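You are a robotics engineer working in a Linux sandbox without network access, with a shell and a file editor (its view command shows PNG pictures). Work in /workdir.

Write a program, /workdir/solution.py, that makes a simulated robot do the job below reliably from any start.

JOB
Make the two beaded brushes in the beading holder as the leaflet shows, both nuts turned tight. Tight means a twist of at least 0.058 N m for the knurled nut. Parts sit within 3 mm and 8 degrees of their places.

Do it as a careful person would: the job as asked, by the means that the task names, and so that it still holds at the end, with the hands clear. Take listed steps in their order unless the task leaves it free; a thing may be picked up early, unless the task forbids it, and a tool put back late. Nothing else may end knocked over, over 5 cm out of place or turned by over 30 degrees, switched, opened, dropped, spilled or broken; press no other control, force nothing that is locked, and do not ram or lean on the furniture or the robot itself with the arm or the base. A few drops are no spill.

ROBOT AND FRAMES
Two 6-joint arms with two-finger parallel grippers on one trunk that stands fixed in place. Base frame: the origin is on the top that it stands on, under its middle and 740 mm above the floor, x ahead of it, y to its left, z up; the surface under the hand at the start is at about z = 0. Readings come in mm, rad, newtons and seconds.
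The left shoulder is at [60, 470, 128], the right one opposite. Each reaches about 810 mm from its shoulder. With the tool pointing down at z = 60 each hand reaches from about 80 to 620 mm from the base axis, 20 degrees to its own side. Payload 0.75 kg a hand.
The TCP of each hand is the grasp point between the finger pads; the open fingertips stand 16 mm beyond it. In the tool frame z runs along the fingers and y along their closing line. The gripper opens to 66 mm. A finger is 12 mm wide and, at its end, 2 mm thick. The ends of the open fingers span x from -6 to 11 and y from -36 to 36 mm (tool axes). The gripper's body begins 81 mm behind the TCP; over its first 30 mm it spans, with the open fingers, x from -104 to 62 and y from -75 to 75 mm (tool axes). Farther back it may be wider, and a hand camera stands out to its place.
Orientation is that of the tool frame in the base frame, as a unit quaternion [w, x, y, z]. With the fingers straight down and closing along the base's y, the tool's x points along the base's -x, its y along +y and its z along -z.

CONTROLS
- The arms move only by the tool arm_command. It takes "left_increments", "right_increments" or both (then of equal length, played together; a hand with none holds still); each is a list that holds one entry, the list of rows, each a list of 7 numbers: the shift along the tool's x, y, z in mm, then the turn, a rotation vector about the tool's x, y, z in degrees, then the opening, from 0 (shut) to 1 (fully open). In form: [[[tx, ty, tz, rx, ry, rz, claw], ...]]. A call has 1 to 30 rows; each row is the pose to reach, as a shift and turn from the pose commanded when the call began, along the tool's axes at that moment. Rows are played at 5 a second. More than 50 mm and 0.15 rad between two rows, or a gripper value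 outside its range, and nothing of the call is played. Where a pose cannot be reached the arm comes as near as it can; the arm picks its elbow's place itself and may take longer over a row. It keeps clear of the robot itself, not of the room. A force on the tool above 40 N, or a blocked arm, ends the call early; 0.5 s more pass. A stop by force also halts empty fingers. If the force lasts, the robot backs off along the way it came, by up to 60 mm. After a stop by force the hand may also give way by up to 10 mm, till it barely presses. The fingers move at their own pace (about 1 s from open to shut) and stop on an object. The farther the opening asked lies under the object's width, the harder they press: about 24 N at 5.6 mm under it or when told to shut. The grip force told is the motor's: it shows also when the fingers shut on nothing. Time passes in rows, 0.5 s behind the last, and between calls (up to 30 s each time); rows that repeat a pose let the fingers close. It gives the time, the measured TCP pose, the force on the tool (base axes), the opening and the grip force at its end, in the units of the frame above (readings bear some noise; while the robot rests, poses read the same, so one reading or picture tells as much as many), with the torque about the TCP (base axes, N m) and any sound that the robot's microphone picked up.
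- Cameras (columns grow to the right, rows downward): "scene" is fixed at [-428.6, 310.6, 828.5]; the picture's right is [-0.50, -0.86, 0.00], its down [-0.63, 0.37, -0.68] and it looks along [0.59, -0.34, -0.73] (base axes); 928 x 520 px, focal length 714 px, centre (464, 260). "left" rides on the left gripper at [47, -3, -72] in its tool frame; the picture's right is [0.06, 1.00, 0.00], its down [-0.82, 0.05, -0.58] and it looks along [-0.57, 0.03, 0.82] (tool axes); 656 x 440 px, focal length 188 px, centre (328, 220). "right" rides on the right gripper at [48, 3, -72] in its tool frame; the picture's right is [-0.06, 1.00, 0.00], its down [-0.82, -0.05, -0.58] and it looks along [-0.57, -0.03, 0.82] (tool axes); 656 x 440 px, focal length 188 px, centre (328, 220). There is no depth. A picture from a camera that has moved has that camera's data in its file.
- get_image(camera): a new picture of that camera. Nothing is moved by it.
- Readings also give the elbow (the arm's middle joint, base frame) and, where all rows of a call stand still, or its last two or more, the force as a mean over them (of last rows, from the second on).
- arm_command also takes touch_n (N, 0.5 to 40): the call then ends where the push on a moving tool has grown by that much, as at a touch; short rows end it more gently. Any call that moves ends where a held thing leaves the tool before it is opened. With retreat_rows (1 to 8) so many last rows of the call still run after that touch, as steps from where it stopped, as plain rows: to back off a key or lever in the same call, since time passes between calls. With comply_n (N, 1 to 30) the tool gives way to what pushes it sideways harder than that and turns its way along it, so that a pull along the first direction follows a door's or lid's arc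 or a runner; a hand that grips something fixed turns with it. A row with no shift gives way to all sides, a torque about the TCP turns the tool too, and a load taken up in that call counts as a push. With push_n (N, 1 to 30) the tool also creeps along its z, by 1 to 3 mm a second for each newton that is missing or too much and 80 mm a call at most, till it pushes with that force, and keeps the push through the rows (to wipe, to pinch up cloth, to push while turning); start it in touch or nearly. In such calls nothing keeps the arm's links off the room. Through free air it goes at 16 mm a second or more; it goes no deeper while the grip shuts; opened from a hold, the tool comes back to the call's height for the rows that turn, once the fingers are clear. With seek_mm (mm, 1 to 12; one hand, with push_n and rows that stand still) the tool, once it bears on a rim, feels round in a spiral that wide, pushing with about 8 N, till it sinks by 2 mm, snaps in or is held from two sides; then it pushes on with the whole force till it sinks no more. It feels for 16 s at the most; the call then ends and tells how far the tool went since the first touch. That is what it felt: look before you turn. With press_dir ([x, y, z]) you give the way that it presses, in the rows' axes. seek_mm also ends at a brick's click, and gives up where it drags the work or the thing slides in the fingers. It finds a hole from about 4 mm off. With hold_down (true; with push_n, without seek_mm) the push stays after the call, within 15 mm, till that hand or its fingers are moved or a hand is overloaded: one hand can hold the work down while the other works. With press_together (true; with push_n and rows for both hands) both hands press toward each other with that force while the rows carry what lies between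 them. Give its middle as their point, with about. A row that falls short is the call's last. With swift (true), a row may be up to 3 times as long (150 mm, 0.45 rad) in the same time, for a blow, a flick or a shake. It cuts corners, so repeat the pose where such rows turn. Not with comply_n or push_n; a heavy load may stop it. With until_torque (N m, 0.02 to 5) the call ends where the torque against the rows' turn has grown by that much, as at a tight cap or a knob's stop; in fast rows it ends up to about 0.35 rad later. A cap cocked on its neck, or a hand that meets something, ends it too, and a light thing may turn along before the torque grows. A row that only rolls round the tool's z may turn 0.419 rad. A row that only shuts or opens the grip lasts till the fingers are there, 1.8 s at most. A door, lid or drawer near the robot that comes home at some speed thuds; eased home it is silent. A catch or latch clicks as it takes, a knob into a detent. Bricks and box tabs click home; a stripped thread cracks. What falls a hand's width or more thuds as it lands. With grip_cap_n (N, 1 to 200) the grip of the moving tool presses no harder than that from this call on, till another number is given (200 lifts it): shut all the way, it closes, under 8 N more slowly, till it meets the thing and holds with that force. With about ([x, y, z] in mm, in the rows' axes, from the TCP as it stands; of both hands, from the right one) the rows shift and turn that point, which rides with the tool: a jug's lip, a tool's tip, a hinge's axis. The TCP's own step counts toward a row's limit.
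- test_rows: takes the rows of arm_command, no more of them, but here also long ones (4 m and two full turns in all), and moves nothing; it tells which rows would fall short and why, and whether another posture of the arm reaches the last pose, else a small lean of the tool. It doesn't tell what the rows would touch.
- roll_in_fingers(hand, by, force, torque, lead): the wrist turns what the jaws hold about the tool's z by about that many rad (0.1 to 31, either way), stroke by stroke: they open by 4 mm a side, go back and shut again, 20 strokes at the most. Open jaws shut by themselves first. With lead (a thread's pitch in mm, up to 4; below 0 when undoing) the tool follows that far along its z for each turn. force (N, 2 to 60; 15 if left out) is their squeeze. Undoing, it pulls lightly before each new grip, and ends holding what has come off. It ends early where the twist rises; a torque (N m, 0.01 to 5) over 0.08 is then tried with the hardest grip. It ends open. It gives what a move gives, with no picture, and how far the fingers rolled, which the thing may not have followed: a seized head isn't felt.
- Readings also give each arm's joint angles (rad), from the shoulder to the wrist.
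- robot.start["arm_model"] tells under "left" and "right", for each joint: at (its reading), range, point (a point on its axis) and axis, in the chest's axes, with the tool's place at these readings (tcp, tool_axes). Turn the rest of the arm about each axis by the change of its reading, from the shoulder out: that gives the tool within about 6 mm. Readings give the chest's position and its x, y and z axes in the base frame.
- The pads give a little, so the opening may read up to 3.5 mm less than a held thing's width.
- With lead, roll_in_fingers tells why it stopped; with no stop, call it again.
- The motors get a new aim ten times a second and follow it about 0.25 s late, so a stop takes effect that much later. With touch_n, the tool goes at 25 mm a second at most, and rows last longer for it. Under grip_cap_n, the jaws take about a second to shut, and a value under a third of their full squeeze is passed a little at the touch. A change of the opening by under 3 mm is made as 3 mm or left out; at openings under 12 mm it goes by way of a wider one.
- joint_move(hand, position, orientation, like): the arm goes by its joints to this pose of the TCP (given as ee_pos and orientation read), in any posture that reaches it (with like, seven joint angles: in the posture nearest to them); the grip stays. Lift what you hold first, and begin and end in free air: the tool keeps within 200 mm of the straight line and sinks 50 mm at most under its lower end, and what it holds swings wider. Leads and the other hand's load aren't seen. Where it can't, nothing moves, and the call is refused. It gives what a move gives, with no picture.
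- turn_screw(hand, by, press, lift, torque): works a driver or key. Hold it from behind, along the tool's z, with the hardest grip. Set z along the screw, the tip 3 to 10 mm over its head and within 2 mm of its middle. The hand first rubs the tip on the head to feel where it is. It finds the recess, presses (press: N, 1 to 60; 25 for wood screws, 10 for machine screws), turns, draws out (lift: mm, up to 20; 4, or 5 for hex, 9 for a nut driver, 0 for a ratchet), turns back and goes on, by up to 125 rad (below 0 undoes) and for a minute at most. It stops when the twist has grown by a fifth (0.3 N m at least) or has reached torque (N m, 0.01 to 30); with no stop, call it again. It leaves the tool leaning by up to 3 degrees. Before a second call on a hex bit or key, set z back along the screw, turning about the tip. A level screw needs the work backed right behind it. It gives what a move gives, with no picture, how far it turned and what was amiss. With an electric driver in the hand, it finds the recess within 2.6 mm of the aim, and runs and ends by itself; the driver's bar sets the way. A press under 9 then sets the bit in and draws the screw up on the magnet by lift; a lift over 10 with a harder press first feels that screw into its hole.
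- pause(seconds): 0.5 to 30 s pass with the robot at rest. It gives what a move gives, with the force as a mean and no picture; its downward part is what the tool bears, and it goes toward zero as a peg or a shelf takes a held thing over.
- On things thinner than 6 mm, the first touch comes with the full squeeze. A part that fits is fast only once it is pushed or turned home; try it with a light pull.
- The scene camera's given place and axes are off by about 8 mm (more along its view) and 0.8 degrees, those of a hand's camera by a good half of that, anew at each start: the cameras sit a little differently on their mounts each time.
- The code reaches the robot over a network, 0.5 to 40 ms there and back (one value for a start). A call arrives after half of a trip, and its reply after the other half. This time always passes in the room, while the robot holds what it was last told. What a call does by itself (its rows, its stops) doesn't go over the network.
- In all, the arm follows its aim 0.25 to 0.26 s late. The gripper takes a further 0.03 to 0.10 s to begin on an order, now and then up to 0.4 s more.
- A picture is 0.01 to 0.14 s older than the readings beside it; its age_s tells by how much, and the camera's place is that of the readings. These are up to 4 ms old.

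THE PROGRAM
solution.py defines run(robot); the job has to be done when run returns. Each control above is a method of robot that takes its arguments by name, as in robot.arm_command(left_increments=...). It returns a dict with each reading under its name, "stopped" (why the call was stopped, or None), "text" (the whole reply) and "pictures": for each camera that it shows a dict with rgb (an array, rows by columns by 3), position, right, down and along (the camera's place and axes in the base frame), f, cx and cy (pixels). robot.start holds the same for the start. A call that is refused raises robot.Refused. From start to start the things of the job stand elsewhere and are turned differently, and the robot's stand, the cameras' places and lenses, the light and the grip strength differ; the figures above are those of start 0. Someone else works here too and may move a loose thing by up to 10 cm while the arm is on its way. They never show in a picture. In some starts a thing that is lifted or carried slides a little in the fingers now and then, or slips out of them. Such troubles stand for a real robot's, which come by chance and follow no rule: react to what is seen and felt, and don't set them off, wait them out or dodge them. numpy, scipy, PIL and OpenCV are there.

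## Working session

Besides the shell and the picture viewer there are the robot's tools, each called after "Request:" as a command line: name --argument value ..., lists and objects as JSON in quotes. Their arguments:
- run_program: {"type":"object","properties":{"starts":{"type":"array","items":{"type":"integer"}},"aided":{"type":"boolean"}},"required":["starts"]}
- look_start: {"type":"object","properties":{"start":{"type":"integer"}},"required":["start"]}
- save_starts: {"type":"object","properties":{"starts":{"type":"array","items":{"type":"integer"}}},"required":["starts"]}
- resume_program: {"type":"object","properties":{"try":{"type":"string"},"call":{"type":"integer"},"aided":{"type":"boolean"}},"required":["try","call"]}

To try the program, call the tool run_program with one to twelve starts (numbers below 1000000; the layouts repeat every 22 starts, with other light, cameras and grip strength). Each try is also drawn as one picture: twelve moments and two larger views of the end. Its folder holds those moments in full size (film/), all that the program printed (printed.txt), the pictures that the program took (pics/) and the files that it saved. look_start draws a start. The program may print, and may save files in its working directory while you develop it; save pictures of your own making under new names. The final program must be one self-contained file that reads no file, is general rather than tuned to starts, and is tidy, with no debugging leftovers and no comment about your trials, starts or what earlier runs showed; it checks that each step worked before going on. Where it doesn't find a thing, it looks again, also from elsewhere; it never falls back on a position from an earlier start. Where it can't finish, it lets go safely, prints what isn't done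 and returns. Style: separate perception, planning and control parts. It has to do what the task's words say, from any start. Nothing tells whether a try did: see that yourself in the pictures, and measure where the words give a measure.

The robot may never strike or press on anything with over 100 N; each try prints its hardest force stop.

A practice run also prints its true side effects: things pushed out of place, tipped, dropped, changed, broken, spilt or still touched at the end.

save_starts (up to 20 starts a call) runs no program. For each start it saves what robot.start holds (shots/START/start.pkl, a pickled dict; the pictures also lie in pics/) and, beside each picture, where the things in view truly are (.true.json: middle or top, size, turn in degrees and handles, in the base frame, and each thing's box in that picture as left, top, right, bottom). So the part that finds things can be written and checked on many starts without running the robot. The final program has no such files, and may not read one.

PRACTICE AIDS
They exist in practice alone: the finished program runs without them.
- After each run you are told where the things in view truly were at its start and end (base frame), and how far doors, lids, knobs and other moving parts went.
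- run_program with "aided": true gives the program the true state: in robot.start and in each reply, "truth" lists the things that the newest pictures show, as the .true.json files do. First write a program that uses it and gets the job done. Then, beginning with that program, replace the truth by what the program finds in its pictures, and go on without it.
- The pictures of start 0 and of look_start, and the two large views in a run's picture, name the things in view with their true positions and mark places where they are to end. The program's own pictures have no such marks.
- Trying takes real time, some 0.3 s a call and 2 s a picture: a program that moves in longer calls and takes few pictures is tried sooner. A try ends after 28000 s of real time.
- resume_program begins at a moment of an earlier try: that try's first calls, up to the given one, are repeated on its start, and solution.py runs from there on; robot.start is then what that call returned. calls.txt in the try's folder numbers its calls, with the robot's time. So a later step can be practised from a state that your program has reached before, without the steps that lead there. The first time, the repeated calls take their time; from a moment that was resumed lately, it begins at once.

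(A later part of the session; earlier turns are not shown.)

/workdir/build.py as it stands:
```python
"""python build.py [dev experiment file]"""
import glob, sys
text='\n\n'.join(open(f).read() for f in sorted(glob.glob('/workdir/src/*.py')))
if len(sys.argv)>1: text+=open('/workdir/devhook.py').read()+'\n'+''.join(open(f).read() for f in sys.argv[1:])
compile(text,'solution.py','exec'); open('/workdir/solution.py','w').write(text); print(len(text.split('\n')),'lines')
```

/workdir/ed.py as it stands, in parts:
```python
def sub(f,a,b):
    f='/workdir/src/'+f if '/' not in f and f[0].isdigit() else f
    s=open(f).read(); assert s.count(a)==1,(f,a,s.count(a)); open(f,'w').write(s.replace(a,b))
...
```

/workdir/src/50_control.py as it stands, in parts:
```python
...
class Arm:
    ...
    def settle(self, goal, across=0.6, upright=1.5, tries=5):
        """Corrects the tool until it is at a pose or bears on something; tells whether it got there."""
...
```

```bash
cd /workdir && cat devhook.py e8.py x_skew.py ed.py
```

```text
# ---------------------------------------------------------------- dev only
import pickle, time, sys, traceback, io
np.set_printoptions(precision=2, suppress=True, linewidth=190)
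_LOG = open('log.txt', 'w'); _print = print
def log(*a):
    _print(f'[{_D.n} {_D.clock:.0f}s]', *a, file=_LOG, flush=True)
class _Dev:
    n = 0; clock = 0; calls = []; notes = []; truth = {}
_D = _Dev()
class _Proxy:
    def __init__(s, r):
        s._r = r; s.start = r.start; s.Refused = r.Refused
        _D.calls.append(('start', None, s._slim(r.start)))
    def _slim(s, o):
        o = dict(o)
        if 'pictures' in o: o['pictures'] = {c: {k: v for k, v in p.items() if k != 'rgb'} for c, p in o['pictures'].items()}
        for t in o.get('truth') or []: _D.truth[t['name']] = t
        return o
    def __getattr__(s, name):
        if name.startswith('_'): raise AttributeError(name)
        def f(**k):
            _D.n += 1
            o = getattr(s._r, name)(**k)
            _D.calls.append((name, k, s._slim(o))); _D.clock = o.get('clock', _D.clock)
            if o.get('stopped'): log('STOPPED', name, o['stopped'])
            if name not in ('get_image', 'test_rows'):
                for l in o['text'].split('\n'):
                    if not l.startswith(('left_', 'right_', 'chest', 'clock', 'left joints allow', 'right joints allow', 'truth', 'stops so far', 'stopped in')) and l.strip(): log('TEXT', name, l[:300])
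            return o
        return f
class _P(pickle.Pickler):
    def persistent_id(s, o):
        if isinstance(o, _Proxy): return ('robot',)
        if isinstance(o, Kind): return ('kind', o.name)
        if isinstance(o, Shape): return ('class', next(k for k in ('ROUND','DISC','BARREL','CUBE','NUT','BRUSH') if globals()[k] is o))
        if isinstance(o, type) and globals().get(o.__name__) is o and o.__module__ == __name__: return ('class', o.__name__)
    def reducer_override(s, o):
        if isinstance(o, View): return View, (o.rgb, o.focal, o.centre, o.pose, o.table)
        return NotImplemented
class _U(pickle.Unpickler):
    def persistent_load(s, p): return _D.proxy if p[0] == 'robot' else KINDS[p[1]] if p[0] == 'kind' else globals()[p[1]]
def dump(o, f):
    with open(f, 'wb') as h: _P(h).dump(o)
def note(kind, **k):
    _D.notes.append(dict(kind=kind, n=_D.n, **k))
def checkpoint(job, name):
    dump((job, _D.n), f'ck_{name}.pkl'); log('CHECKPOINT', name, 'call', _D.n)
def restore(path):
    job, _D.n = _U(open(path, 'rb')).load(); return job
def _wrap(cls, name, after):
    f = cls[name] if isinstance(cls, dict) else getattr(cls, name)
    def g(*a, **k):
        r = f(*a, **k); after(r, *a, **k); return r
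    if isinstance(cls, dict): cls[name] = g
    else: setattr(cls, name, g)
_wrap(Arm, 'look', lambda v, a: note('view', hand=a.name, read=a.read.copy(), pose=v.pose, table=v.table, width=a.width, tool=a.tool))
_wrap(Arm, 'follow', lambda r, a, P, learn=True, **k: note('follow', hand=a.name, read=a.read.copy(), aim=a.aim.copy(), way=a.way.copy(), known=a.aim_is_known, learn=learn, rows=len(P), err=P[-1] - a.joints, miss=a.miss(a.chain.tool(P[-1])), weight=a.chain.weight(a.read)))
_real_run = globals().get('run')
def run(robot):
    _D.proxy = _Proxy(robot); t = time.time()
    import threading, os
    def _dog(): log('WATCHDOG'); traceback.print_stack(sys._current_frames()[_me], file=_LOG); _LOG.flush(); os._exit(3)
    _me = threading.get_ident(); _w = threading.Timer(globals().get('LIMIT', 3300), _dog); _w.daemon = True; _w.start()
    try:
        dev_main(_D.proxy)
    except BaseException:
        traceback.print_exc(file=_LOG); _LOG.flush(); _print(traceback.format_exc()[-200:])
    finally:
        _w.cancel(); dump((_D.calls, _D.notes), 'log.pkl'); _print(f'calls {_D.n} clock {_D.clock:.0f} real {time.time() - t:.0f}')
def show(T): return f'{place(T).round(1)} yaw {heading(-axis_of(T,0))/DEG:.0f} slant {180-slant(axis_of(T,2))/DEG:.0f}'
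def g6(a,b): return (gap(a,b)*[1,1,1,57.3,57.3,57.3]).round(1)
def cur():
    for c in _D.calls[::-1]:
        if c[0]=='get_image' : return c[2].get('truth') or []
    return []
def tru(kind,p,far=60):
    c=carry(p,[UP*8.5*(kind.shape is BRUSH)])[0]; T=[t for t in cur() if t['name'] in KINDS and length(c-t['centre'])<far]
    if not T: return 'no truth'
    t=min(T,key=lambda t:length(c-t['centre'])+8*(t['name']!=kind.name))
    return ('' if t['name']==kind.name else 'WRONG '+t['name'])+f" true-est {(t['centre']-c).round(1)} yaw {t['yaw']:.0f}/{heading(axis_of(p,0))/DEG:.0f} tilt {t['tilt']}/{slant(axis_of(p,2))/DEG:.0f}"
def ms(m): return 'None' if m is None else f'{m.kind.name} {place(m.pose).round(1)} o {m.outline:.2f} b {m.bore:.2f} {tru(m.kind,m.pose)}'
def stk(side,names=('brush','cube','nut')):
    p=place(_D.job.layout.seat(side,0))
    return [(t['name'][:5],round(t['centre'][2]),round(wrap(t['yaw'],90))) for t in cur() if t['name'] in KINDS and any(n in t['name'] for n in names) and length((t['centre']-p)[:2])<15]
G=globals()
def _insp(r,f,t):
    note('inspect',thing=t,result=copy(r)); log('inspect',t.kind.name,place(t.pose).round(),'->',r and f'{r.kind.name} {place(r.pose).round(1)} q {r.quality:.2f} {tru(r.kind,r.pose)}')
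_wrap(Finder,'inspect',_insp)
_wrap(Finder,'search',lambda r,f,radius=0: log('search',r,f.focus.round(),f.coverage.seen.mean().round(2)))
_wrap(Finder,'__init__',lambda r,f,*a: log('stock',[(t.kind.name,place(t.pose).round().tolist(),round(float(t.quality),2)) for t in f.stock.things]))
def _again(r,v,k,p,fl): note('again',thing=k,pose=p,floor=fl,match=r); log('again',ms(r),r and g6(p,r.pose))
_wrap(G,'find_again',_again)
def _held(r,v,k,g):
    a=_D.arm; note('held',thing=k,guess=g,pose=r,tool=a.tool); log('held',None if r is None else g6(shift(*place(g)),r@inverse(g)@shift(*place(g))),'w',a.width,'blind:',tru(k,a.tool@g))
_wrap(G,'find_held',_held)
_wrap(Arm,'look',lambda r,a:setattr(_D,'arm',a))
def _has(r,s,v,lv): note('mounted',side=s.side,level=lv,result=r); log('mounted',s.side,lv,r,tru(RECIPE[s.side][lv],s.seat(lv)))
_wrap(Stack,'has',_has)
_wrap(Stack,'offset',lambda r,s,*a: log('offset',r.round(1)))
def _along(r,s,a,b): note('along',side=s.side,station=s.station,result=r); log('along',r,stk(s.side))
_wrap(Stack,'comes_along',_along)
def _cm(r,s,vs): log('cube',len(vs),'skew',r and round(r/DEG,1),stk(s.side))
_wrap(Stack,'cube_skew',_cm)
_wrap(Handling,'__init__',lambda r,h,b,f,t,tr: log('==',t.kind.name,tr.hand,f'cost {tr.cost:.0f}',tr.target.side,'take',show(tr.take),'put',show(tr.put)))
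_wrap(Handling,'sinks',lambda r,h,top,d,l: log('PROBE',h.kind.name,r,h.arm.miss(top).round(1),h.arm.reply[h.arm.name+'_wrist_force'][2]))
_wrap(Planner,'cube_turning',lambda r,p,*a: log('== cube turning',a[0],round(a[1]/DEG),round(a[2]/DEG),r and (r.hand,round(r.cost),show(r.take),show(r.put))))
_wrap(Arm,'grip',lambda r,a,o,**k: log('grip',round(o,1),r) if o<13 else None)
def _roll(r,a,ang,per_row=.4,**k):
    if abs(ang)>.1:
        if per_row!=.4: log('  roll',round(ang,2),'wrist',a.wrist.round(2),'twist',a.twist().round(2))
    else: _D.tw.append(round(float(a.twist()),2))
_D.tw=[]
_wrap(Arm,'roll',_roll)
def _tw(r,s): log('twists',r,round(s.friction,3),_D.tw[-8:],len(_D.tw)); _D.tw=[]
_wrap(Screwing,'fine_stroke',_tw)
_wrap(Job,'prepare',lambda r,j: checkpoint(j,'prep'))
_wrap(Job,'__init__',lambda r,j,rb: setattr(_D,'job',j))
_old_step=Job.do_step
def _step(j,side,level):
    _D.job=j; checkpoint(j,f'{side}{level}'); _old_step(j,side,level)
Job.do_step=_step
def print(*a): log('PRINT',*a); _print(*a)
def dev_main(robot):
    if 'RESUME' not in G: return _real_run(robot)
    job=restore(RESUME); job.build(); job.withdraw(); print(job.report())
# dev: cubes are mounted askew on purpose
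_rng=np.random.default_rng(int(time.time()*1000)%100000); _sk={s:_rng.choice([-1,1])*_rng.uniform(5,22)*DEG for s in RECIPE}
def _direct(p,thing,side,level):
    if thing.kind.shape is not CUBE or not is_upright(thing.kind,thing.pose): return _od(p,thing,side,level)
    t=Target(p.layout.seat(side,level)@turn(Z,_sk[side])@spins(CUBE),HOLDER_TOP+stack_height(side,level),ROD_TIP-stack_height(side,level)+20,side)
    return p.transfer(thing,exact_grasps(CUBE,thing.pose),t)
_od=Planner.direct; Planner.direct=_direct
def sub(f,a,b):
    f='/workdir/src/'+f if '/' not in f and f[0].isdigit() else f
    s=open(f).read(); assert s.count(a)==1,(f,a,s.count(a)); open(f,'w').write(s.replace(a,b))
def cut(f,a,b,new):
    f='/workdir/src/'+f if '/' not in f and f[0].isdigit() else f
    s=open(f).read(); i=s.index(a); j=s.index(b,i) if b else len(s); open(f,'w').write(s[:i]+new+s[j:])
```

```bash
cd /workdir && cat src/50_control.py src/60_bench.py
```

```text
# ======================================================================================================
# CONTROL
# ======================================================================================================

class Interrupted(Trouble):
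    """A move has ended before its goal."""


class Stopped(Interrupted):
    """A move has met something."""


def reading_pose(reading, hand):
    pose = shift(*reading[f"{hand}_ee_pos"])
    pose[:3, :3] = Rotation.from_quat(np.roll(reading[f"{hand}_orientation"], -1)).as_matrix()
    return pose


def timed(chain, postures, speed):
    """Rows along a dense path, at a share of the top speed, with a soft start and a soft end."""
    steps = gap(*(chain.tool(part) for part in (postures[:-1], postures[1:])))
    progress = np.r_[0, np.cumsum(np.maximum(length(steps[:, :3]) / 40, length(steps[:, 3:]) / 0.12) / speed + 1e-9)]
    count = int(np.ceil(progress[-1] + min(1.6, progress[-1])))
    pace = np.minimum(1, 0.35 * np.minimum(np.arange(count), np.arange(count)[::-1]) + 0.3)
    while progress[-1] > pace.sum():
        pace = np.insert(pace, len(pace) // 2, pace.max())
    marks = np.cumsum(pace) / pace.sum() * progress[-1]
    return np.stack([np.interp(marks, progress, column) for column in postures.T], axis=-1)


class Arm:
    """Moves one arm by its true joint angles. Each joint rests short of its aim, by its sag and by its
    friction against the way it last went; the aim leads by that much, and what is left is learnt."""
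    SAG = np.array([0.0, 3.6e-3, 3.0e-3, 0.0, 0.0, 0.0])
    FRICTION = np.array([3.5e-3, 10e-3, 9e-3, 6e-3, 6e-3, 6e-3])
    LOADED_FRICTION = np.array([0.0, 1.3e-3, 1.0e-3, 0.0, 0.0, 0.0])
    STILL = 0.9e-3
    FRICTION_FORCE = 9.0

    def __init__(self, robot, name):
        self.robot, self.name = robot, name
        start = robot.start
        self.nominal = Chain(start["arm_model"][name], start["chest position"][Z])
        given_seat = inverse(reading_pose(start, name)) @ picture_pose(start["pictures"][name])
        self.calibration = Calibration(self.nominal, given_seat)
        self.chain = self.calibration.chain
        self.table_colour = None
        self.learnt = np.zeros((3, 6))
        self.way = np.zeros(6, int)
        self.take_reading(start)
        self.opening, self.load = self.width, NO_LOAD
        self.aim, self.aim_is_known = self.read, False

    def take_reading(self, reply):
        """The joint angles are refined by the TCP's place, which is told more finely."""
        self.reply = {key: value for key, value in reply.items() if key != "pictures"}
        joints = np.array(reply[f"{self.name}_joint angles"])[JOINTS]
        position, jacobian = slopes(lambda q: place(self.nominal.tool(q)), joints)
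        self.read = joints + np.linalg.pinv(jacobian) @ (reply[f"{self.name}_ee_pos"] - position)
        self.width = reply[f"{self.name}_grip_width"]

    @property
    def joints(self):
        return self.read + self.calibration.error(self.read)

    @property
    def tool(self):
        return self.chain.tool(self.joints)

    def call(self, control, **arguments):
        try:
            reply = getattr(self.robot, control)(**arguments)
        except self.robot.Refused as refusal:
            raise Interrupted(f"{control} was refused") from refusal
        self.take_reading(reply)
        return reply

    def look(self):
        picture = self.robot.get_image(camera=self.name)["pictures"][self.name]
        view = View.of(picture, self.calibration.camera(self.read), self.table_colour)
        self.table_colour = view.table
        return view

    def lead(self, joints, way):
        weight = self.chain.weight(joints)
        friction = self.FRICTION + self.LOADED_FRICTION * np.abs(weight)
        return -self.SAG * weight + way * friction + self.learnt[way, np.arange(6)]

    def lose_aim(self):
        self.aim, self.aim_is_known = self.read, False
        self.way = np.zeros(6, int)

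    def restore_aim(self):
        """In free air: commands a pose outright, so that increments count from a known one again."""
        if not self.aim_is_known:
            aim = self.read + self.lead(self.read, self.way)
            pose = self.nominal.tool(aim)
            with suppress(Interrupted):
                self.call("joint_move", hand=self.name, position=place(pose).tolist(),
                          orientation=np.roll(Rotation.from_matrix(pose[:3, :3]).as_quat(), 1).tolist(),
                          like=np.insert(aim, 2, 0.0).tolist())
                self.aim, self.aim_is_known = aim, True

    def increments(self, aims, base):
        steps = gap(self.chain.tool(base), self.chain.tool(aims))
        for before, step in zip(steps, steps[1:]):
            other_way = step[3:] - 2 * np.pi * unit(step[3:])
            step[3:] = min((step[3:], other_way), key=lambda spin: length(spin - before[3:]))
        claw = np.full(len(steps), np.clip(self.opening / FULL_OPENING, 0, 1))
        return {f"{self.name}_increments": [np.c_[steps[:, :3], steps[:, 3:] / DEG, claw].tolist()]}

    def send(self, aims, **options):
        """Plays rows of aims, each call of them within half a turn of its start."""
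        aims = self.within_row_limits(aims)
        for part in np.array_split(aims, (len(aims) - 1) // 24 + 1):
            self.play(part, **options)

    def play(self, aims, **options):
        reply = self.call("arm_command", **self.increments(aims, self.aim), **options)
        self.aim = aims[-1]
        if reply["stopped"] or "out of reach" in reply["text"]:
            self.lose_aim()
            raise Stopped(reply["stopped"]) if reply["stopped"] else Interrupted("out of reach")

    def within_row_limits(self, aims):
        rows = [self.aim]
        for aim in aims:
            step = gap(*self.chain.tool(np.array([rows[-1], aim])))
            count = int(max(length(step[:3]) / 47, length(step[3:]) / 0.14)) + 1
            rows.extend(np.linspace(rows[-1], aim, count + 1)[1:])
        return np.array(rows[1:])

    def follow(self, postures, learn=True, **options):
        """Plays one row for each posture. Leave learn off where the tool may touch something."""
        wanted = self.calibration.as_read(postures)
        ways, anchor, way = [], self.read.copy(), np.zeros(6, int)
        for row in wanted:
            moves = np.abs(row - anchor) > self.STILL
            way = np.where(moves, np.sign(row - anchor), way).astype(int)
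            anchor = np.where(moves, row, anchor)
            ways.append(way)
        self.send(wanted + self.lead(wanted, np.array(ways)), **options)
        self.way = way
        if learn and self.aim_is_known and not self.bears:
            self.learnt[way, np.arange(6)] += np.clip(wanted[-1] - self.read, -0.012, 0.012) * np.abs(way) * (0.8 if len(postures) < 3 else 0.3)
            self.learnt[0] = self.learnt[1:].mean(axis=0)

    def travel(self, path, speed=1.0):
        self.restore_aim()
        legs = [timed(self.chain, between(a, b, 4.0), speed) for a, b in zip(path, path[1:])]
        self.follow(np.vstack(legs))

    def glide(self, goal, speed=0.4, learn=True, **options):
        """Takes the tool straight to a pose."""
        postures = straight(self.chain, self.tool, goal)
        if np.isnan(postures).any() or np.abs(np.diff(postures, axis=0)).max() > 0.5:
            raise Interrupted("out of reach")
        self.follow(timed(self.chain, postures, speed), learn, **options)

    def miss(self, goal):
        """How far the fingertips are from where a pose puts them, in base axes."""
        return (carry(goal, [FINGERTIP]) - carry(self.tool, [FINGERTIP]))[0]

    @property
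    def bears(self):
        """Whether something under the tool pushes harder than the joints' friction could feign."""
        return self.reply[f"{self.name}_wrist_force"][Z] > self.FRICTION_FORCE

    def ease_off(self):
        """Takes the push off a tool that bears on something."""
        self.follow(self.chain.solve(shift(z=0.8) @ self.tool)[None], learn=False)

    def settle(self, goal, across=0.6, upright=1.5, tries=5):
        """Corrects the tool until it is at a pose or bears on something; tells whether it got there."""
        for attempt in range(tries + 1):
            miss = self.miss(goal)
            if self.bears and miss[Z] < -0.3:
                self.ease_off()
                return False
            if max(length(miss[:2]) / across, abs(miss[Z]) / upright) <= 1 + 0.2 * max(attempt - 1, 0):
                return True
            if attempt < tries:
                self.follow(self.chain.solve(goal)[None])
        return False

    def grip(self, opening, **options):
        """Sets the opening and waits for the fingers; gives the width that they come to."""
        self.opening = opening
        self.send(self.aim[None], **options)
        return self.width

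    @property
    def wrist(self):
        """The last joint's angle, counted clockwise as seen along the fingers."""
        return self.chain.mirror * self.read[5]

    def roll(self, angle, per_row=0.4, **options):
        """Turns the last joint alone, clockwise as seen along the fingers."""
        spin = np.zeros(6)
        spin[5] = self.chain.mirror * angle
        aims = np.linspace(self.aim, self.aim + spin, int(abs(angle) / per_row) + 2)[1:]
        self.way = np.where(spin == 0, self.way, np.sign(spin)).astype(int)
        self.play(aims, **options)

    def twist(self):
        """The torque that the tool meets against a clockwise turn, with the wrist's friction in it."""
        return -np.dot(self.reply[f"{self.name}_moment"], axis_of(self.tool, Z))

    def refuses(self, postures):
        """Whether the robot itself would fall short on a way through these postures."""
        aims = self.calibration.as_read(postures)
        return "fall short" in str(self.robot.test_rows(**self.increments(aims, self.aim)))
# ======================================================================================================
# JOB: getting about and getting to know the table
# ======================================================================================================

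# Along the station toward the arm, the TCP's height, the yaw from the arm's own heading, and the tilt.
CALIBRATION_VIEWS = [(along, height, yaw * DEG, tilt * DEG) for along, height, yaw, tilt in (
    (230, 210, 0, -10), (230, 150, 70, -15), (150, 160, 140, -10), (60, 170, 70, 5), (30, 180, 0, -5),
    (170, 130, 0, 25), (130, 150, -70, 10), (120, 170, -130, -10), (150, 150, 0, -30), (260, 80, 0, 0))]
VIEW_SHIFTS = np.array(sorted(grid((0, -30, 30, -60, 60), (0, -40, 40), (0, 30, 60, 100)), key=length))


class Bench:
    """The two arms and the layout. One arm moves at a time, while the other is parked."""

    def __init__(self, robot):
        self.robot = robot
        self.arms = {name: Arm(robot, name) for name in ("left", "right")}
        self.blocked = {name: [] for name in self.arms}
        self.layout = self.planner = None

    def other(self, arm):
        return next(each for each in self.arms.values() if each is not arm)

    def space(self, arm):
        other = self.other(arm)
        solids = self.layout.solids() + arm_solids(other.chain, other.joints)
        return Space(arm.chain, solids, max(arm.opening, arm.width), arm.load)

    def drive(self, arm, posture):
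        """Takes an arm to a posture. One that meets something on its way goes back and avoids that place."""
        for margin, speed in ((22.0, 1.0), (13.0, 0.6), (6.0, 0.3)) if np.isfinite(posture).all() else ():
            path = plan_path(self.space(arm), arm.joints, posture, margin, self.blocked[arm.name])
            if path is None:
                continue
            try:
                arm.travel(path, speed * (0.8 if len(arm.load) else 1.0))
            except Stopped:
                self.blocked[arm.name].append(arm.joints)
                arm.travel(way_back(path, arm.joints), 0.5)
                raise
            return
        raise Interrupted(f"the {arm.name} arm finds no way")

    def is_parked(self, arm):
        return length((arm.joints - parking(arm.chain)) * JOINT_LEVERS) < 60

    def park(self, arm):
        if not self.is_parked(arm):
            self.drive(arm, parking(arm.chain))

    def go(self, arm, posture):
        self.park(self.other(arm))
        self.drive(arm, posture)

    def rise(self, arm):
        """Draws the hand straight up until it has room, or as far as that helps."""
        lifts = shift(z=np.arange(0, 101, 10.0)) @ arm.tool
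        room = self.space(arm).clearance(arm.chain.solve(lifts))
        arm.glide(lifts[np.argmax(np.minimum(room, 35))], 0.3, learn=False)

    def find_furniture(self):
        """Sets up the layout from the scene camera; tells whether the picture bore it out well."""
        picture = self.robot.get_image(camera="scene")["pictures"]["scene"]
        scene = View.of(picture, picture_pose(picture))
        station, station_support = find_station([scene])
        leaflet, _ = find_leaflet(scene, station)
        self.layout = Layout(station, leaflet, [arm.chain.shoulder for arm in self.arms.values()])
        self.planner = Planner(self.layout, {name: arm.chain for name, arm in self.arms.items()})
        return station_support > 0.55

    def survey(self):
        """Finds the station and calibrates the arms on it; gives the pictures taken meanwhile."""
        if not self.find_furniture():
            for arm in self.arms.values():
                self.park(arm)
            if not self.find_furniture():
                raise Trouble("the holder can't be found")
        surveyor = Surveyor(self.layout.station, {name: arm.calibration for name, arm in self.arms.items()})
        shots = [(arm, *shot) for arm in self.arms.values() for shot in self.calibrate(arm, surveyor)]
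        for arm, joints_read, view in shots:
            view.pose = arm.calibration.camera(joints_read)
        return [view for _, _, view in shots]

    def calibrate(self, arm, surveyor):
        """Looks at the station from several postures and yields the joints' readings with the pictures."""
        side = np.sign(carry(inverse(self.layout.station), [arm.chain.shoulder])[0, Y])
        self.park(self.other(arm))
        for extra_height in (0, 40):
            for along, height, yaw, tilt in CALIBRATION_VIEWS:
                middle = carry(self.layout.station, [(0, side * along, height + extra_height)])[0]
                yaw = heading(middle - arm.chain.shoulder) + np.sign(arm.chain.shoulder[Y]) * yaw
                postures = arm.chain.solve(tool_down(middle + VIEW_SHIFTS, yaw, tilt))
                roomy = self.space(arm).clearance(postures) > 40
                if not roomy.any():
                    continue
                try:
                    self.drive(arm, postures[np.argmax(roomy)])
                except Interrupted:
                    continue
                view = arm.look()
                fix = fix_camera(view, *surveyor.expect(arm.name, arm.read), True)
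                if fix:
                    surveyor.add(arm.name, arm.read, fix)
                    self.layout.station = surveyor.station()
                yield arm.read, view
            if surveyor.count(arm.name) >= 7:
                return
        raise Trouble(f"the {arm.name} camera can't make out the holder")
```

```bash
cd /workdir && cat src/62_finder.py src/64_handling.py
```

```text
# ======================================================================================================
# JOB: looking for things
# ======================================================================================================

class Finder:
    """Keeps the stock up to date with the hands' cameras."""
    CLOSE, WIDE = 140.0, 200.0

    def __init__(self, bench, views):
        self.bench, self.layout, self.stock = bench, bench.layout, bench.layout.stock
        self.coverage = Coverage(self.layout)
        self.focus = place(self.layout.station)
        self.take_in(views)

    def take_in(self, views):
        screens = self.layout.screens()
        self.stock.update(views, self.layout.station, screens)
        for view in views:
            self.coverage.add(view, screens)

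    def look_at(self, spot, distance, wanted_slant, earlier=()):
        """A picture of a spot from another side than the earlier views; None if no arm can take one."""
        options = []
        for name, arm in self.bench.arms.items():
            postures, costs = self.bench.planner.viewpoints(
                name, arm.opening, spot, distance, wanted_slant, [view.eye for view in earlier])
            costs = costs + length((postures - arm.joints) * JOINT_LEVERS) / 60 + length(spot - arm.chain.shoulder) / 12
            options += [(cost, arm, posture) for cost, posture in zip(costs, postures)]
        for _, arm, posture in sorted(options, key=lambda option: option[0])[:12:4]:
            try:
                self.bench.go(arm, posture)
            except Interrupted:
                continue
            return arm.look()
        return None

    def inspect(self, thing):
        """Looks closely at what lies where a thing was seen, and enters that in its place."""
        tint, spot, views, showing, match = thing.kind.tint, thing.mark, [], [], None
        for wanted_slant in np.array((20, 35, 35)) * DEG:
            view = self.look_at(spot, self.CLOSE * (1.25 if thing.kind.shape is BRUSH else 1), wanted_slant, views)
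            if view is None:
                break
            views.append(view)
            spot, is_shown = spot_of(view, tint, spot, self.layout.station, self.layout.screens())
            if is_shown:
                showing.append(view)
                match = identify(showing, tint, spot, self.layout.station)
            if is_certain(match, len(showing)) or (not showing and len(views) == 2):
                break
        self.stock.forget(thing)
        if match:
            self.stock.enter(Thing(match.kind, match.pose, match.score, self.CLOSE, inspected=True))
        else:
            self.stock.refuted.append((tint, spot))
        self.take_in(views)
        return self.stock.at(match.pose) if match else None

    def search(self, radius=np.inf):
        """Takes one look at the unseen part of the table round the focus; tells whether any was left."""
        spot = self.coverage.next_spot(self.focus, radius)
        if spot is not None:
            view = self.look_at(spot, self.WIDE, 15 * DEG)
            self.take_in([view] if view else [])
            self.coverage.mark(spot, 25 if view else 60, True)
        return spot is not None

    def miss(self, spot):
        """Takes note that a thing has gone from a place, so that the search begins anew there."""
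        self.focus = spot
        self.coverage.mark(spot, np.inf, False)
        self.stock.refuted.clear()

    def locate(self, kind):
        """A thing of this kind, just inspected."""
        for _ in range(2):
            for _ in range(70):
                candidates = self.stock.of_kind(kind) or self.stock.mistakable_for(kind)
                if candidates:
                    thing = self.inspect(candidates[0])
                    if thing and thing.kind is kind:
                        return thing
                    if thing is None and candidates[0].inspected:
                        self.miss(candidates[0].middle)
                elif not self.search():
                    break
            self.miss(self.focus)
            for thing in self.stock.things:
                thing.inspected = False
        raise Trouble(f"no {kind.name} can be found")

    def is_mounted(self, side, level, view=None):
        """Whether the part that belongs at this seat is there; a picture at hand is tried first."""
        stack, views = self.layout.stack(side), []
        spot = place(self.layout.seat(side, 0)) + (stack_height(side, level + 1) + 6) * UP
        for _ in range(3):
            view = view or self.look_at(spot, 150, 25 * DEG, views)
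            if view is None:
                break
            if stack.has(view, level):
                return True
            views, view = views + [view], None
        return False

    def lifts_stack(self, arm, side):
        """Raises a hand a little, and tells whether the brush under it has come along."""
        before = arm.look()
        arm.glide(shift(z=13) @ arm.tool, 0.2, learn=False)
        return self.layout.stack(side).comes_along(before, arm.look())

    def cube_skew(self, side):
        """How far a mounted cube is turned from square with the holder."""
        stack, views = self.layout.stack(side), []
        for _ in range(5):
            view = self.look_at(place(stack.seat(CUBE_LEVELS[side])), 105, 50 * DEG, views)
            views += [view] if view else []
            skew = stack.cube_skew(views) if len(views) > 1 else None
            if skew is not None:
                return skew
        raise Trouble(f"the cube on the {side} brush can't be made out")
# ======================================================================================================
# JOB: handling one thing
# ======================================================================================================

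class Lost(Trouble):
    """A thing isn't where it was, or has left the fingers."""


PROBE_OFFSETS = [(0, 0)] * 2 + [(radius * np.cos(angle), radius * np.sin(angle)) for radius, angles in (
    (2.2, (0, 180, 90, 270)), (4.4, (0, 180, 45, 225, 135, 315))) for angle in np.array(angles) * DEG]
STROKE = 5.5


class Handling:
    """Takes a thing with one arm and brings it to a target."""

    def __init__(self, bench, finder, thing, transfer):
        self.bench, self.finder, self.layout = bench, finder, bench.layout
        self.thing, self.kind, self.shape = thing, thing.kind, thing.kind.shape
        self.arm, self.held, self.target = bench.arms[transfer.hand], transfer.held, transfer.target
        self.width = self.view = self.shown = None

    # ---- taking

    def take(self):
        arm, opening = self.arm, self.shape.width + FINGER_ROOM
        arm.opening = opening + 8
        self.bench.go(arm, arm.chain.solve(shift(z=HOVER) @ self.thing.pose @ inverse(self.held)))
        pose = self.confirm()
        take, floor = pose @ inverse(self.held), self.layout.floor(place(pose))
        space = self.bench.planner.space(arm.name, opening, self.thing)
        if np.isinf(take_costs(space, take[None], floor))[0] or arm.refuses(arm.chain.solve(take[None])):
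            raise Interrupted("the way down isn't free")
        arm.opening = opening
        arm.glide(shift(z=12) @ take)
        arm.settle(shift(z=12) @ take, 1.2, 3.0, tries=2)
        arm.glide(take, 0.2)
        if not arm.settle(take, 1.0, 1.0, tries=3) and length(arm.miss(take)) > 4:
            raise Interrupted("the fingers don't get down beside it")
        self.grip(pose, floor)
        arm.glide(shift(z=HOVER) @ take)
        self.check()

    def confirm(self):
        """The thing's pose as the last look before the grasp shows it."""
        view, thing = self.arm.look(), self.thing
        match = find_again(view, thing.kind, thing.pose, self.layout.floor(thing.middle))
        if match is None:
            self.layout.stock.forget(thing)
        self.finder.take_in([view])
        if match is None:
            raise Lost(f"the {thing.kind.name} isn't where it was")
        thing.pose = match.pose
        return match.pose

    def grip(self, pose, floor):
        """Shuts the fingers on the thing, and looks where it has rolled to between them."""
        arm = self.arm
        self.held = as_gripped(self.held, inverse(arm.tool) @ pose)
        self.layout.stock.forget(self.thing)
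        width = arm.grip(0.0)
        if not max(self.shape.width - 8, 1) < width < self.shape.width + 8:
            raise Lost(f"the fingers have missed the {self.kind.name}")
        self.width = width
        self.check()
        match = refit([self.view], self.kind, arm.tool @ self.held, floor)
        if match.outline > 0.45 and self.shape is not BRUSH:
            self.held = as_gripped(self.held, inverse(arm.tool) @ match.pose)

    @property
    def was_taken(self):
        return self.width is not None

    @property
    def is_holding(self):
        return self.was_taken and self.arm.opening == 0 and self.arm.width > 0.45 * self.width

    def feel(self):
        if not self.is_holding:
            raise Lost(f"the {self.kind.name} has slipped out of the fingers")

    def check(self):
        """Makes sure that the thing is still held, and follows it where it has slid."""
        self.feel()
        self.view = self.arm.look()
        view = self.view.seen_from(self.arm.tool)
        shown = find_held(view, self.kind, self.held)
        if self.shown is None:
            self.shown = shown
        elif shown is not None and has_slid(view, self.shape, self.shown, shown):
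            print(f"The {self.kind.name} has slid in the fingers.")
            change = shown @ inverse(self.shown) if self.shape in (NUT, BRUSH) else shift(*place(shown) - place(self.shown))
            self.held, self.shown = as_gripped(self.held, change @ self.held), shown
        self.arm.load = load_balls(self.shape, self.held)

    # ---- bringing

    def best_put(self, wrist=None):
        """The tool's pose at the target for the thing as it is held, with the wrist near an angle."""
        arm = self.arm
        space = self.bench.planner.space(arm.name, self.shape.width + RELEASE_ROOM, self.target.side)
        puts, costs = self.target.puts(space, self.held)
        turns = np.abs(np.nan_to_num(arm.chain.mirror * arm.chain.solve(puts)[:, 5]) - (arm.wrist if wrist is None else wrist))
        if np.isinf(costs.min()):
            raise Trouble(f"the {self.kind.name} lies badly in the fingers")
        return puts[np.argmin(costs + turns * (1.5 if wrist is None else 40))]

    def bring(self, wrist=None):
        """Carries the thing to the top of the straight way down and gives its own pose at that way's end."""
        for _ in range(4):
            put, held = self.best_put(wrist), self.held
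            self.bench.go(self.arm, self.arm.chain.solve(shift(z=self.target.descent) @ put))
            self.check()
            if length(gap(held, self.held)[3:]) < 5 * DEG:
                return put @ held
        raise Trouble(f"the {self.kind.name} keeps sliding in the fingers")

    def tool_for(self, pose, height=0.0):
        """The tool's pose that has the thing at a height over a pose."""
        return shift(z=height) @ pose @ inverse(self.held)

    def let_go(self, put):
        """Opens the fingers, wide where there is room so that nothing clings to them, and draws them up."""
        self.arm.grip(self.width + RELEASE_ROOM + (18 if self.target.side else 8 if self.shape is BRUSH else 1))
        self.arm.load = NO_LOAD
        self.arm.glide(shift(z=self.target.descent + 5) @ put, 0.5)

    def set_down(self):
        goal = self.bring()
        self.arm.glide(self.tool_for(goal, 8))
        self.arm.glide(self.tool_for(goal, 0.3), 0.15, learn=False)
        self.feel()
        self.let_go(self.tool_for(goal))
        self.layout.stock.enter(Thing(self.kind, goal, 1.0, Finder.CLOSE, inspected=True))

    # ---- mounting

    def mount(self, side, level):
        """Puts a brush into its socket, slides a bead down its rod, or starts a nut on it."""
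        if self.shape is BRUSH:
            self.slide_home(shift(z=-0.5) @ self.feel_in(self.bring(), HEAD_LENGTH, 22, 15))
        elif self.shape is NUT:
            self.start_nut(side, ROD_TIP - stack_height(side, level))
        else:
            goal = self.in_line(self.bring(), level)
            self.slide_home(shift(z=0.5) @ self.feel_in(goal, ROD_TIP - stack_height(side, level), 9, 5))

    def in_line(self, goal, level):
        """A goal on a rod, corrected across the view by where the last picture shows the part beneath."""
        cover = carry(self.arm.tool @ self.held, 1.15 * self.shape.corners)
        offset, across = self.layout.stack(self.target.side).offset(self.view, level - 1, cover), axis_of(self.arm.tool, Y)
        return shift(*0.8 * (offset @ across) * across) @ goal

    def feel_in(self, goal, mouth, depth, least):
        """Lowers the thing by a depth past the height at which it meets the socket or the rod, at one
        place after another, till it sinks in by the least depth. Gives the goal that is in line."""
        arm, forward = self.arm, turn(Z, heading(np.cross(axis_of(self.arm.tool, Y), UP)))
        for offset in PROBE_OFFSETS:
            if self.shape is NUT and (slant(-axis_of(self.held, Z)) > 4 * DEG or length(place(self.held)[:2]) > 3):
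                break
            aim = shift(*place(forward @ shift(*offset))) @ goal
            arm.glide(self.tool_for(aim, mouth + 6), 0.2)
            arm.settle(self.tool_for(aim, mouth + 6))
            if self.sinks(self.tool_for(aim, mouth), depth, least):
                return aim
            arm.glide(self.tool_for(aim, mouth + 8), 0.2, learn=False)
            self.check()
        arm.glide(self.tool_for(goal, self.target.descent), 0.3, learn=False)
        raise Trouble(f"the {self.kind.name} doesn't go in as it is held")

    def sinks(self, top, depth, least):
        """Whether the tool gets down from a pose by the least depth. One that lags but meets no force is
        sent farther."""
        for reach in (depth, depth + 4):
            self.arm.glide(shift(z=-reach) @ top, 0.1, learn=False)
            self.feel()
            if self.arm.miss(top)[Z] > least:
                return True
            if self.arm.bears:
                break
        return False

    def slide_home(self, goal):
        put = self.tool_for(goal)
        self.arm.glide(put, 0.25, learn=False)
        if self.arm.miss(put)[Z] < -8:
            self.arm.glide(shift(z=self.target.descent) @ put, 0.3, learn=False)
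            raise Trouble(f"the {self.kind.name} sticks on its way down")
        self.let_go(put)

    def start_nut(self, side, tip):
        """Turns the nut onto the thread, and lets go of it only when it holds under a light pull."""
        arm = self.arm
        for _ in range(3):
            self.feel_in(self.in_line(self.bring(wrist=-STROKE / 2), NUT_LEVEL), tip, 7, 2.7)
            arm.roll(STROKE / 2 - arm.wrist, 0.25)
            turned = arm.tool
            if self.finder.lifts_stack(arm, side):
                arm.glide(turned, 0.15, learn=False)
                self.let_go(turned)
                return
            self.check()
            arm.glide(shift(z=22) @ turned, 0.3)
        raise Trouble("the nut doesn't catch the thread")

    # ---- after a trouble

    def back_off(self):
        """Raises the hand, and puts the thing down in a free place if it is still held."""
        arm = self.arm
        for _ in range(3):
            with suppress(Trouble):
                if not self.is_holding:
                    arm.load = NO_LOAD
                    arm.grip(max(arm.opening, self.shape.width + RELEASE_ROOM))
                self.bench.rise(arm)
                if self.is_holding:
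                    self.target = self.bench.planner.refuge(arm.name, self.kind, self.held, arm.tool, self.finder.coverage.shown)
                    self.set_down()
                return
        if self.is_holding:
            self.lower_and_open()

    def lower_and_open(self):
        """Leaves the thing on whatever is right under it."""
        arm, pose = self.arm, self.arm.tool @ self.held
        with suppress(Interrupted):
            arm.glide(shift(z=self.shape.reach_down(pose) - pose[Z, 3]) @ arm.tool, 0.12, learn=False, touch_n=12)
        self.finder.miss(place(pose))
        self.let_go(arm.tool)
```

```bash
cd /workdir && python - <<'E'
from ed import *
sub('64_handling.py','arm.settle(take, 1.0, 1.0, tries=3)','arm.settle(take, 1.6, 1.3, tries=3)')
E
python build.py e8.py
```

```text
3031 lines
```

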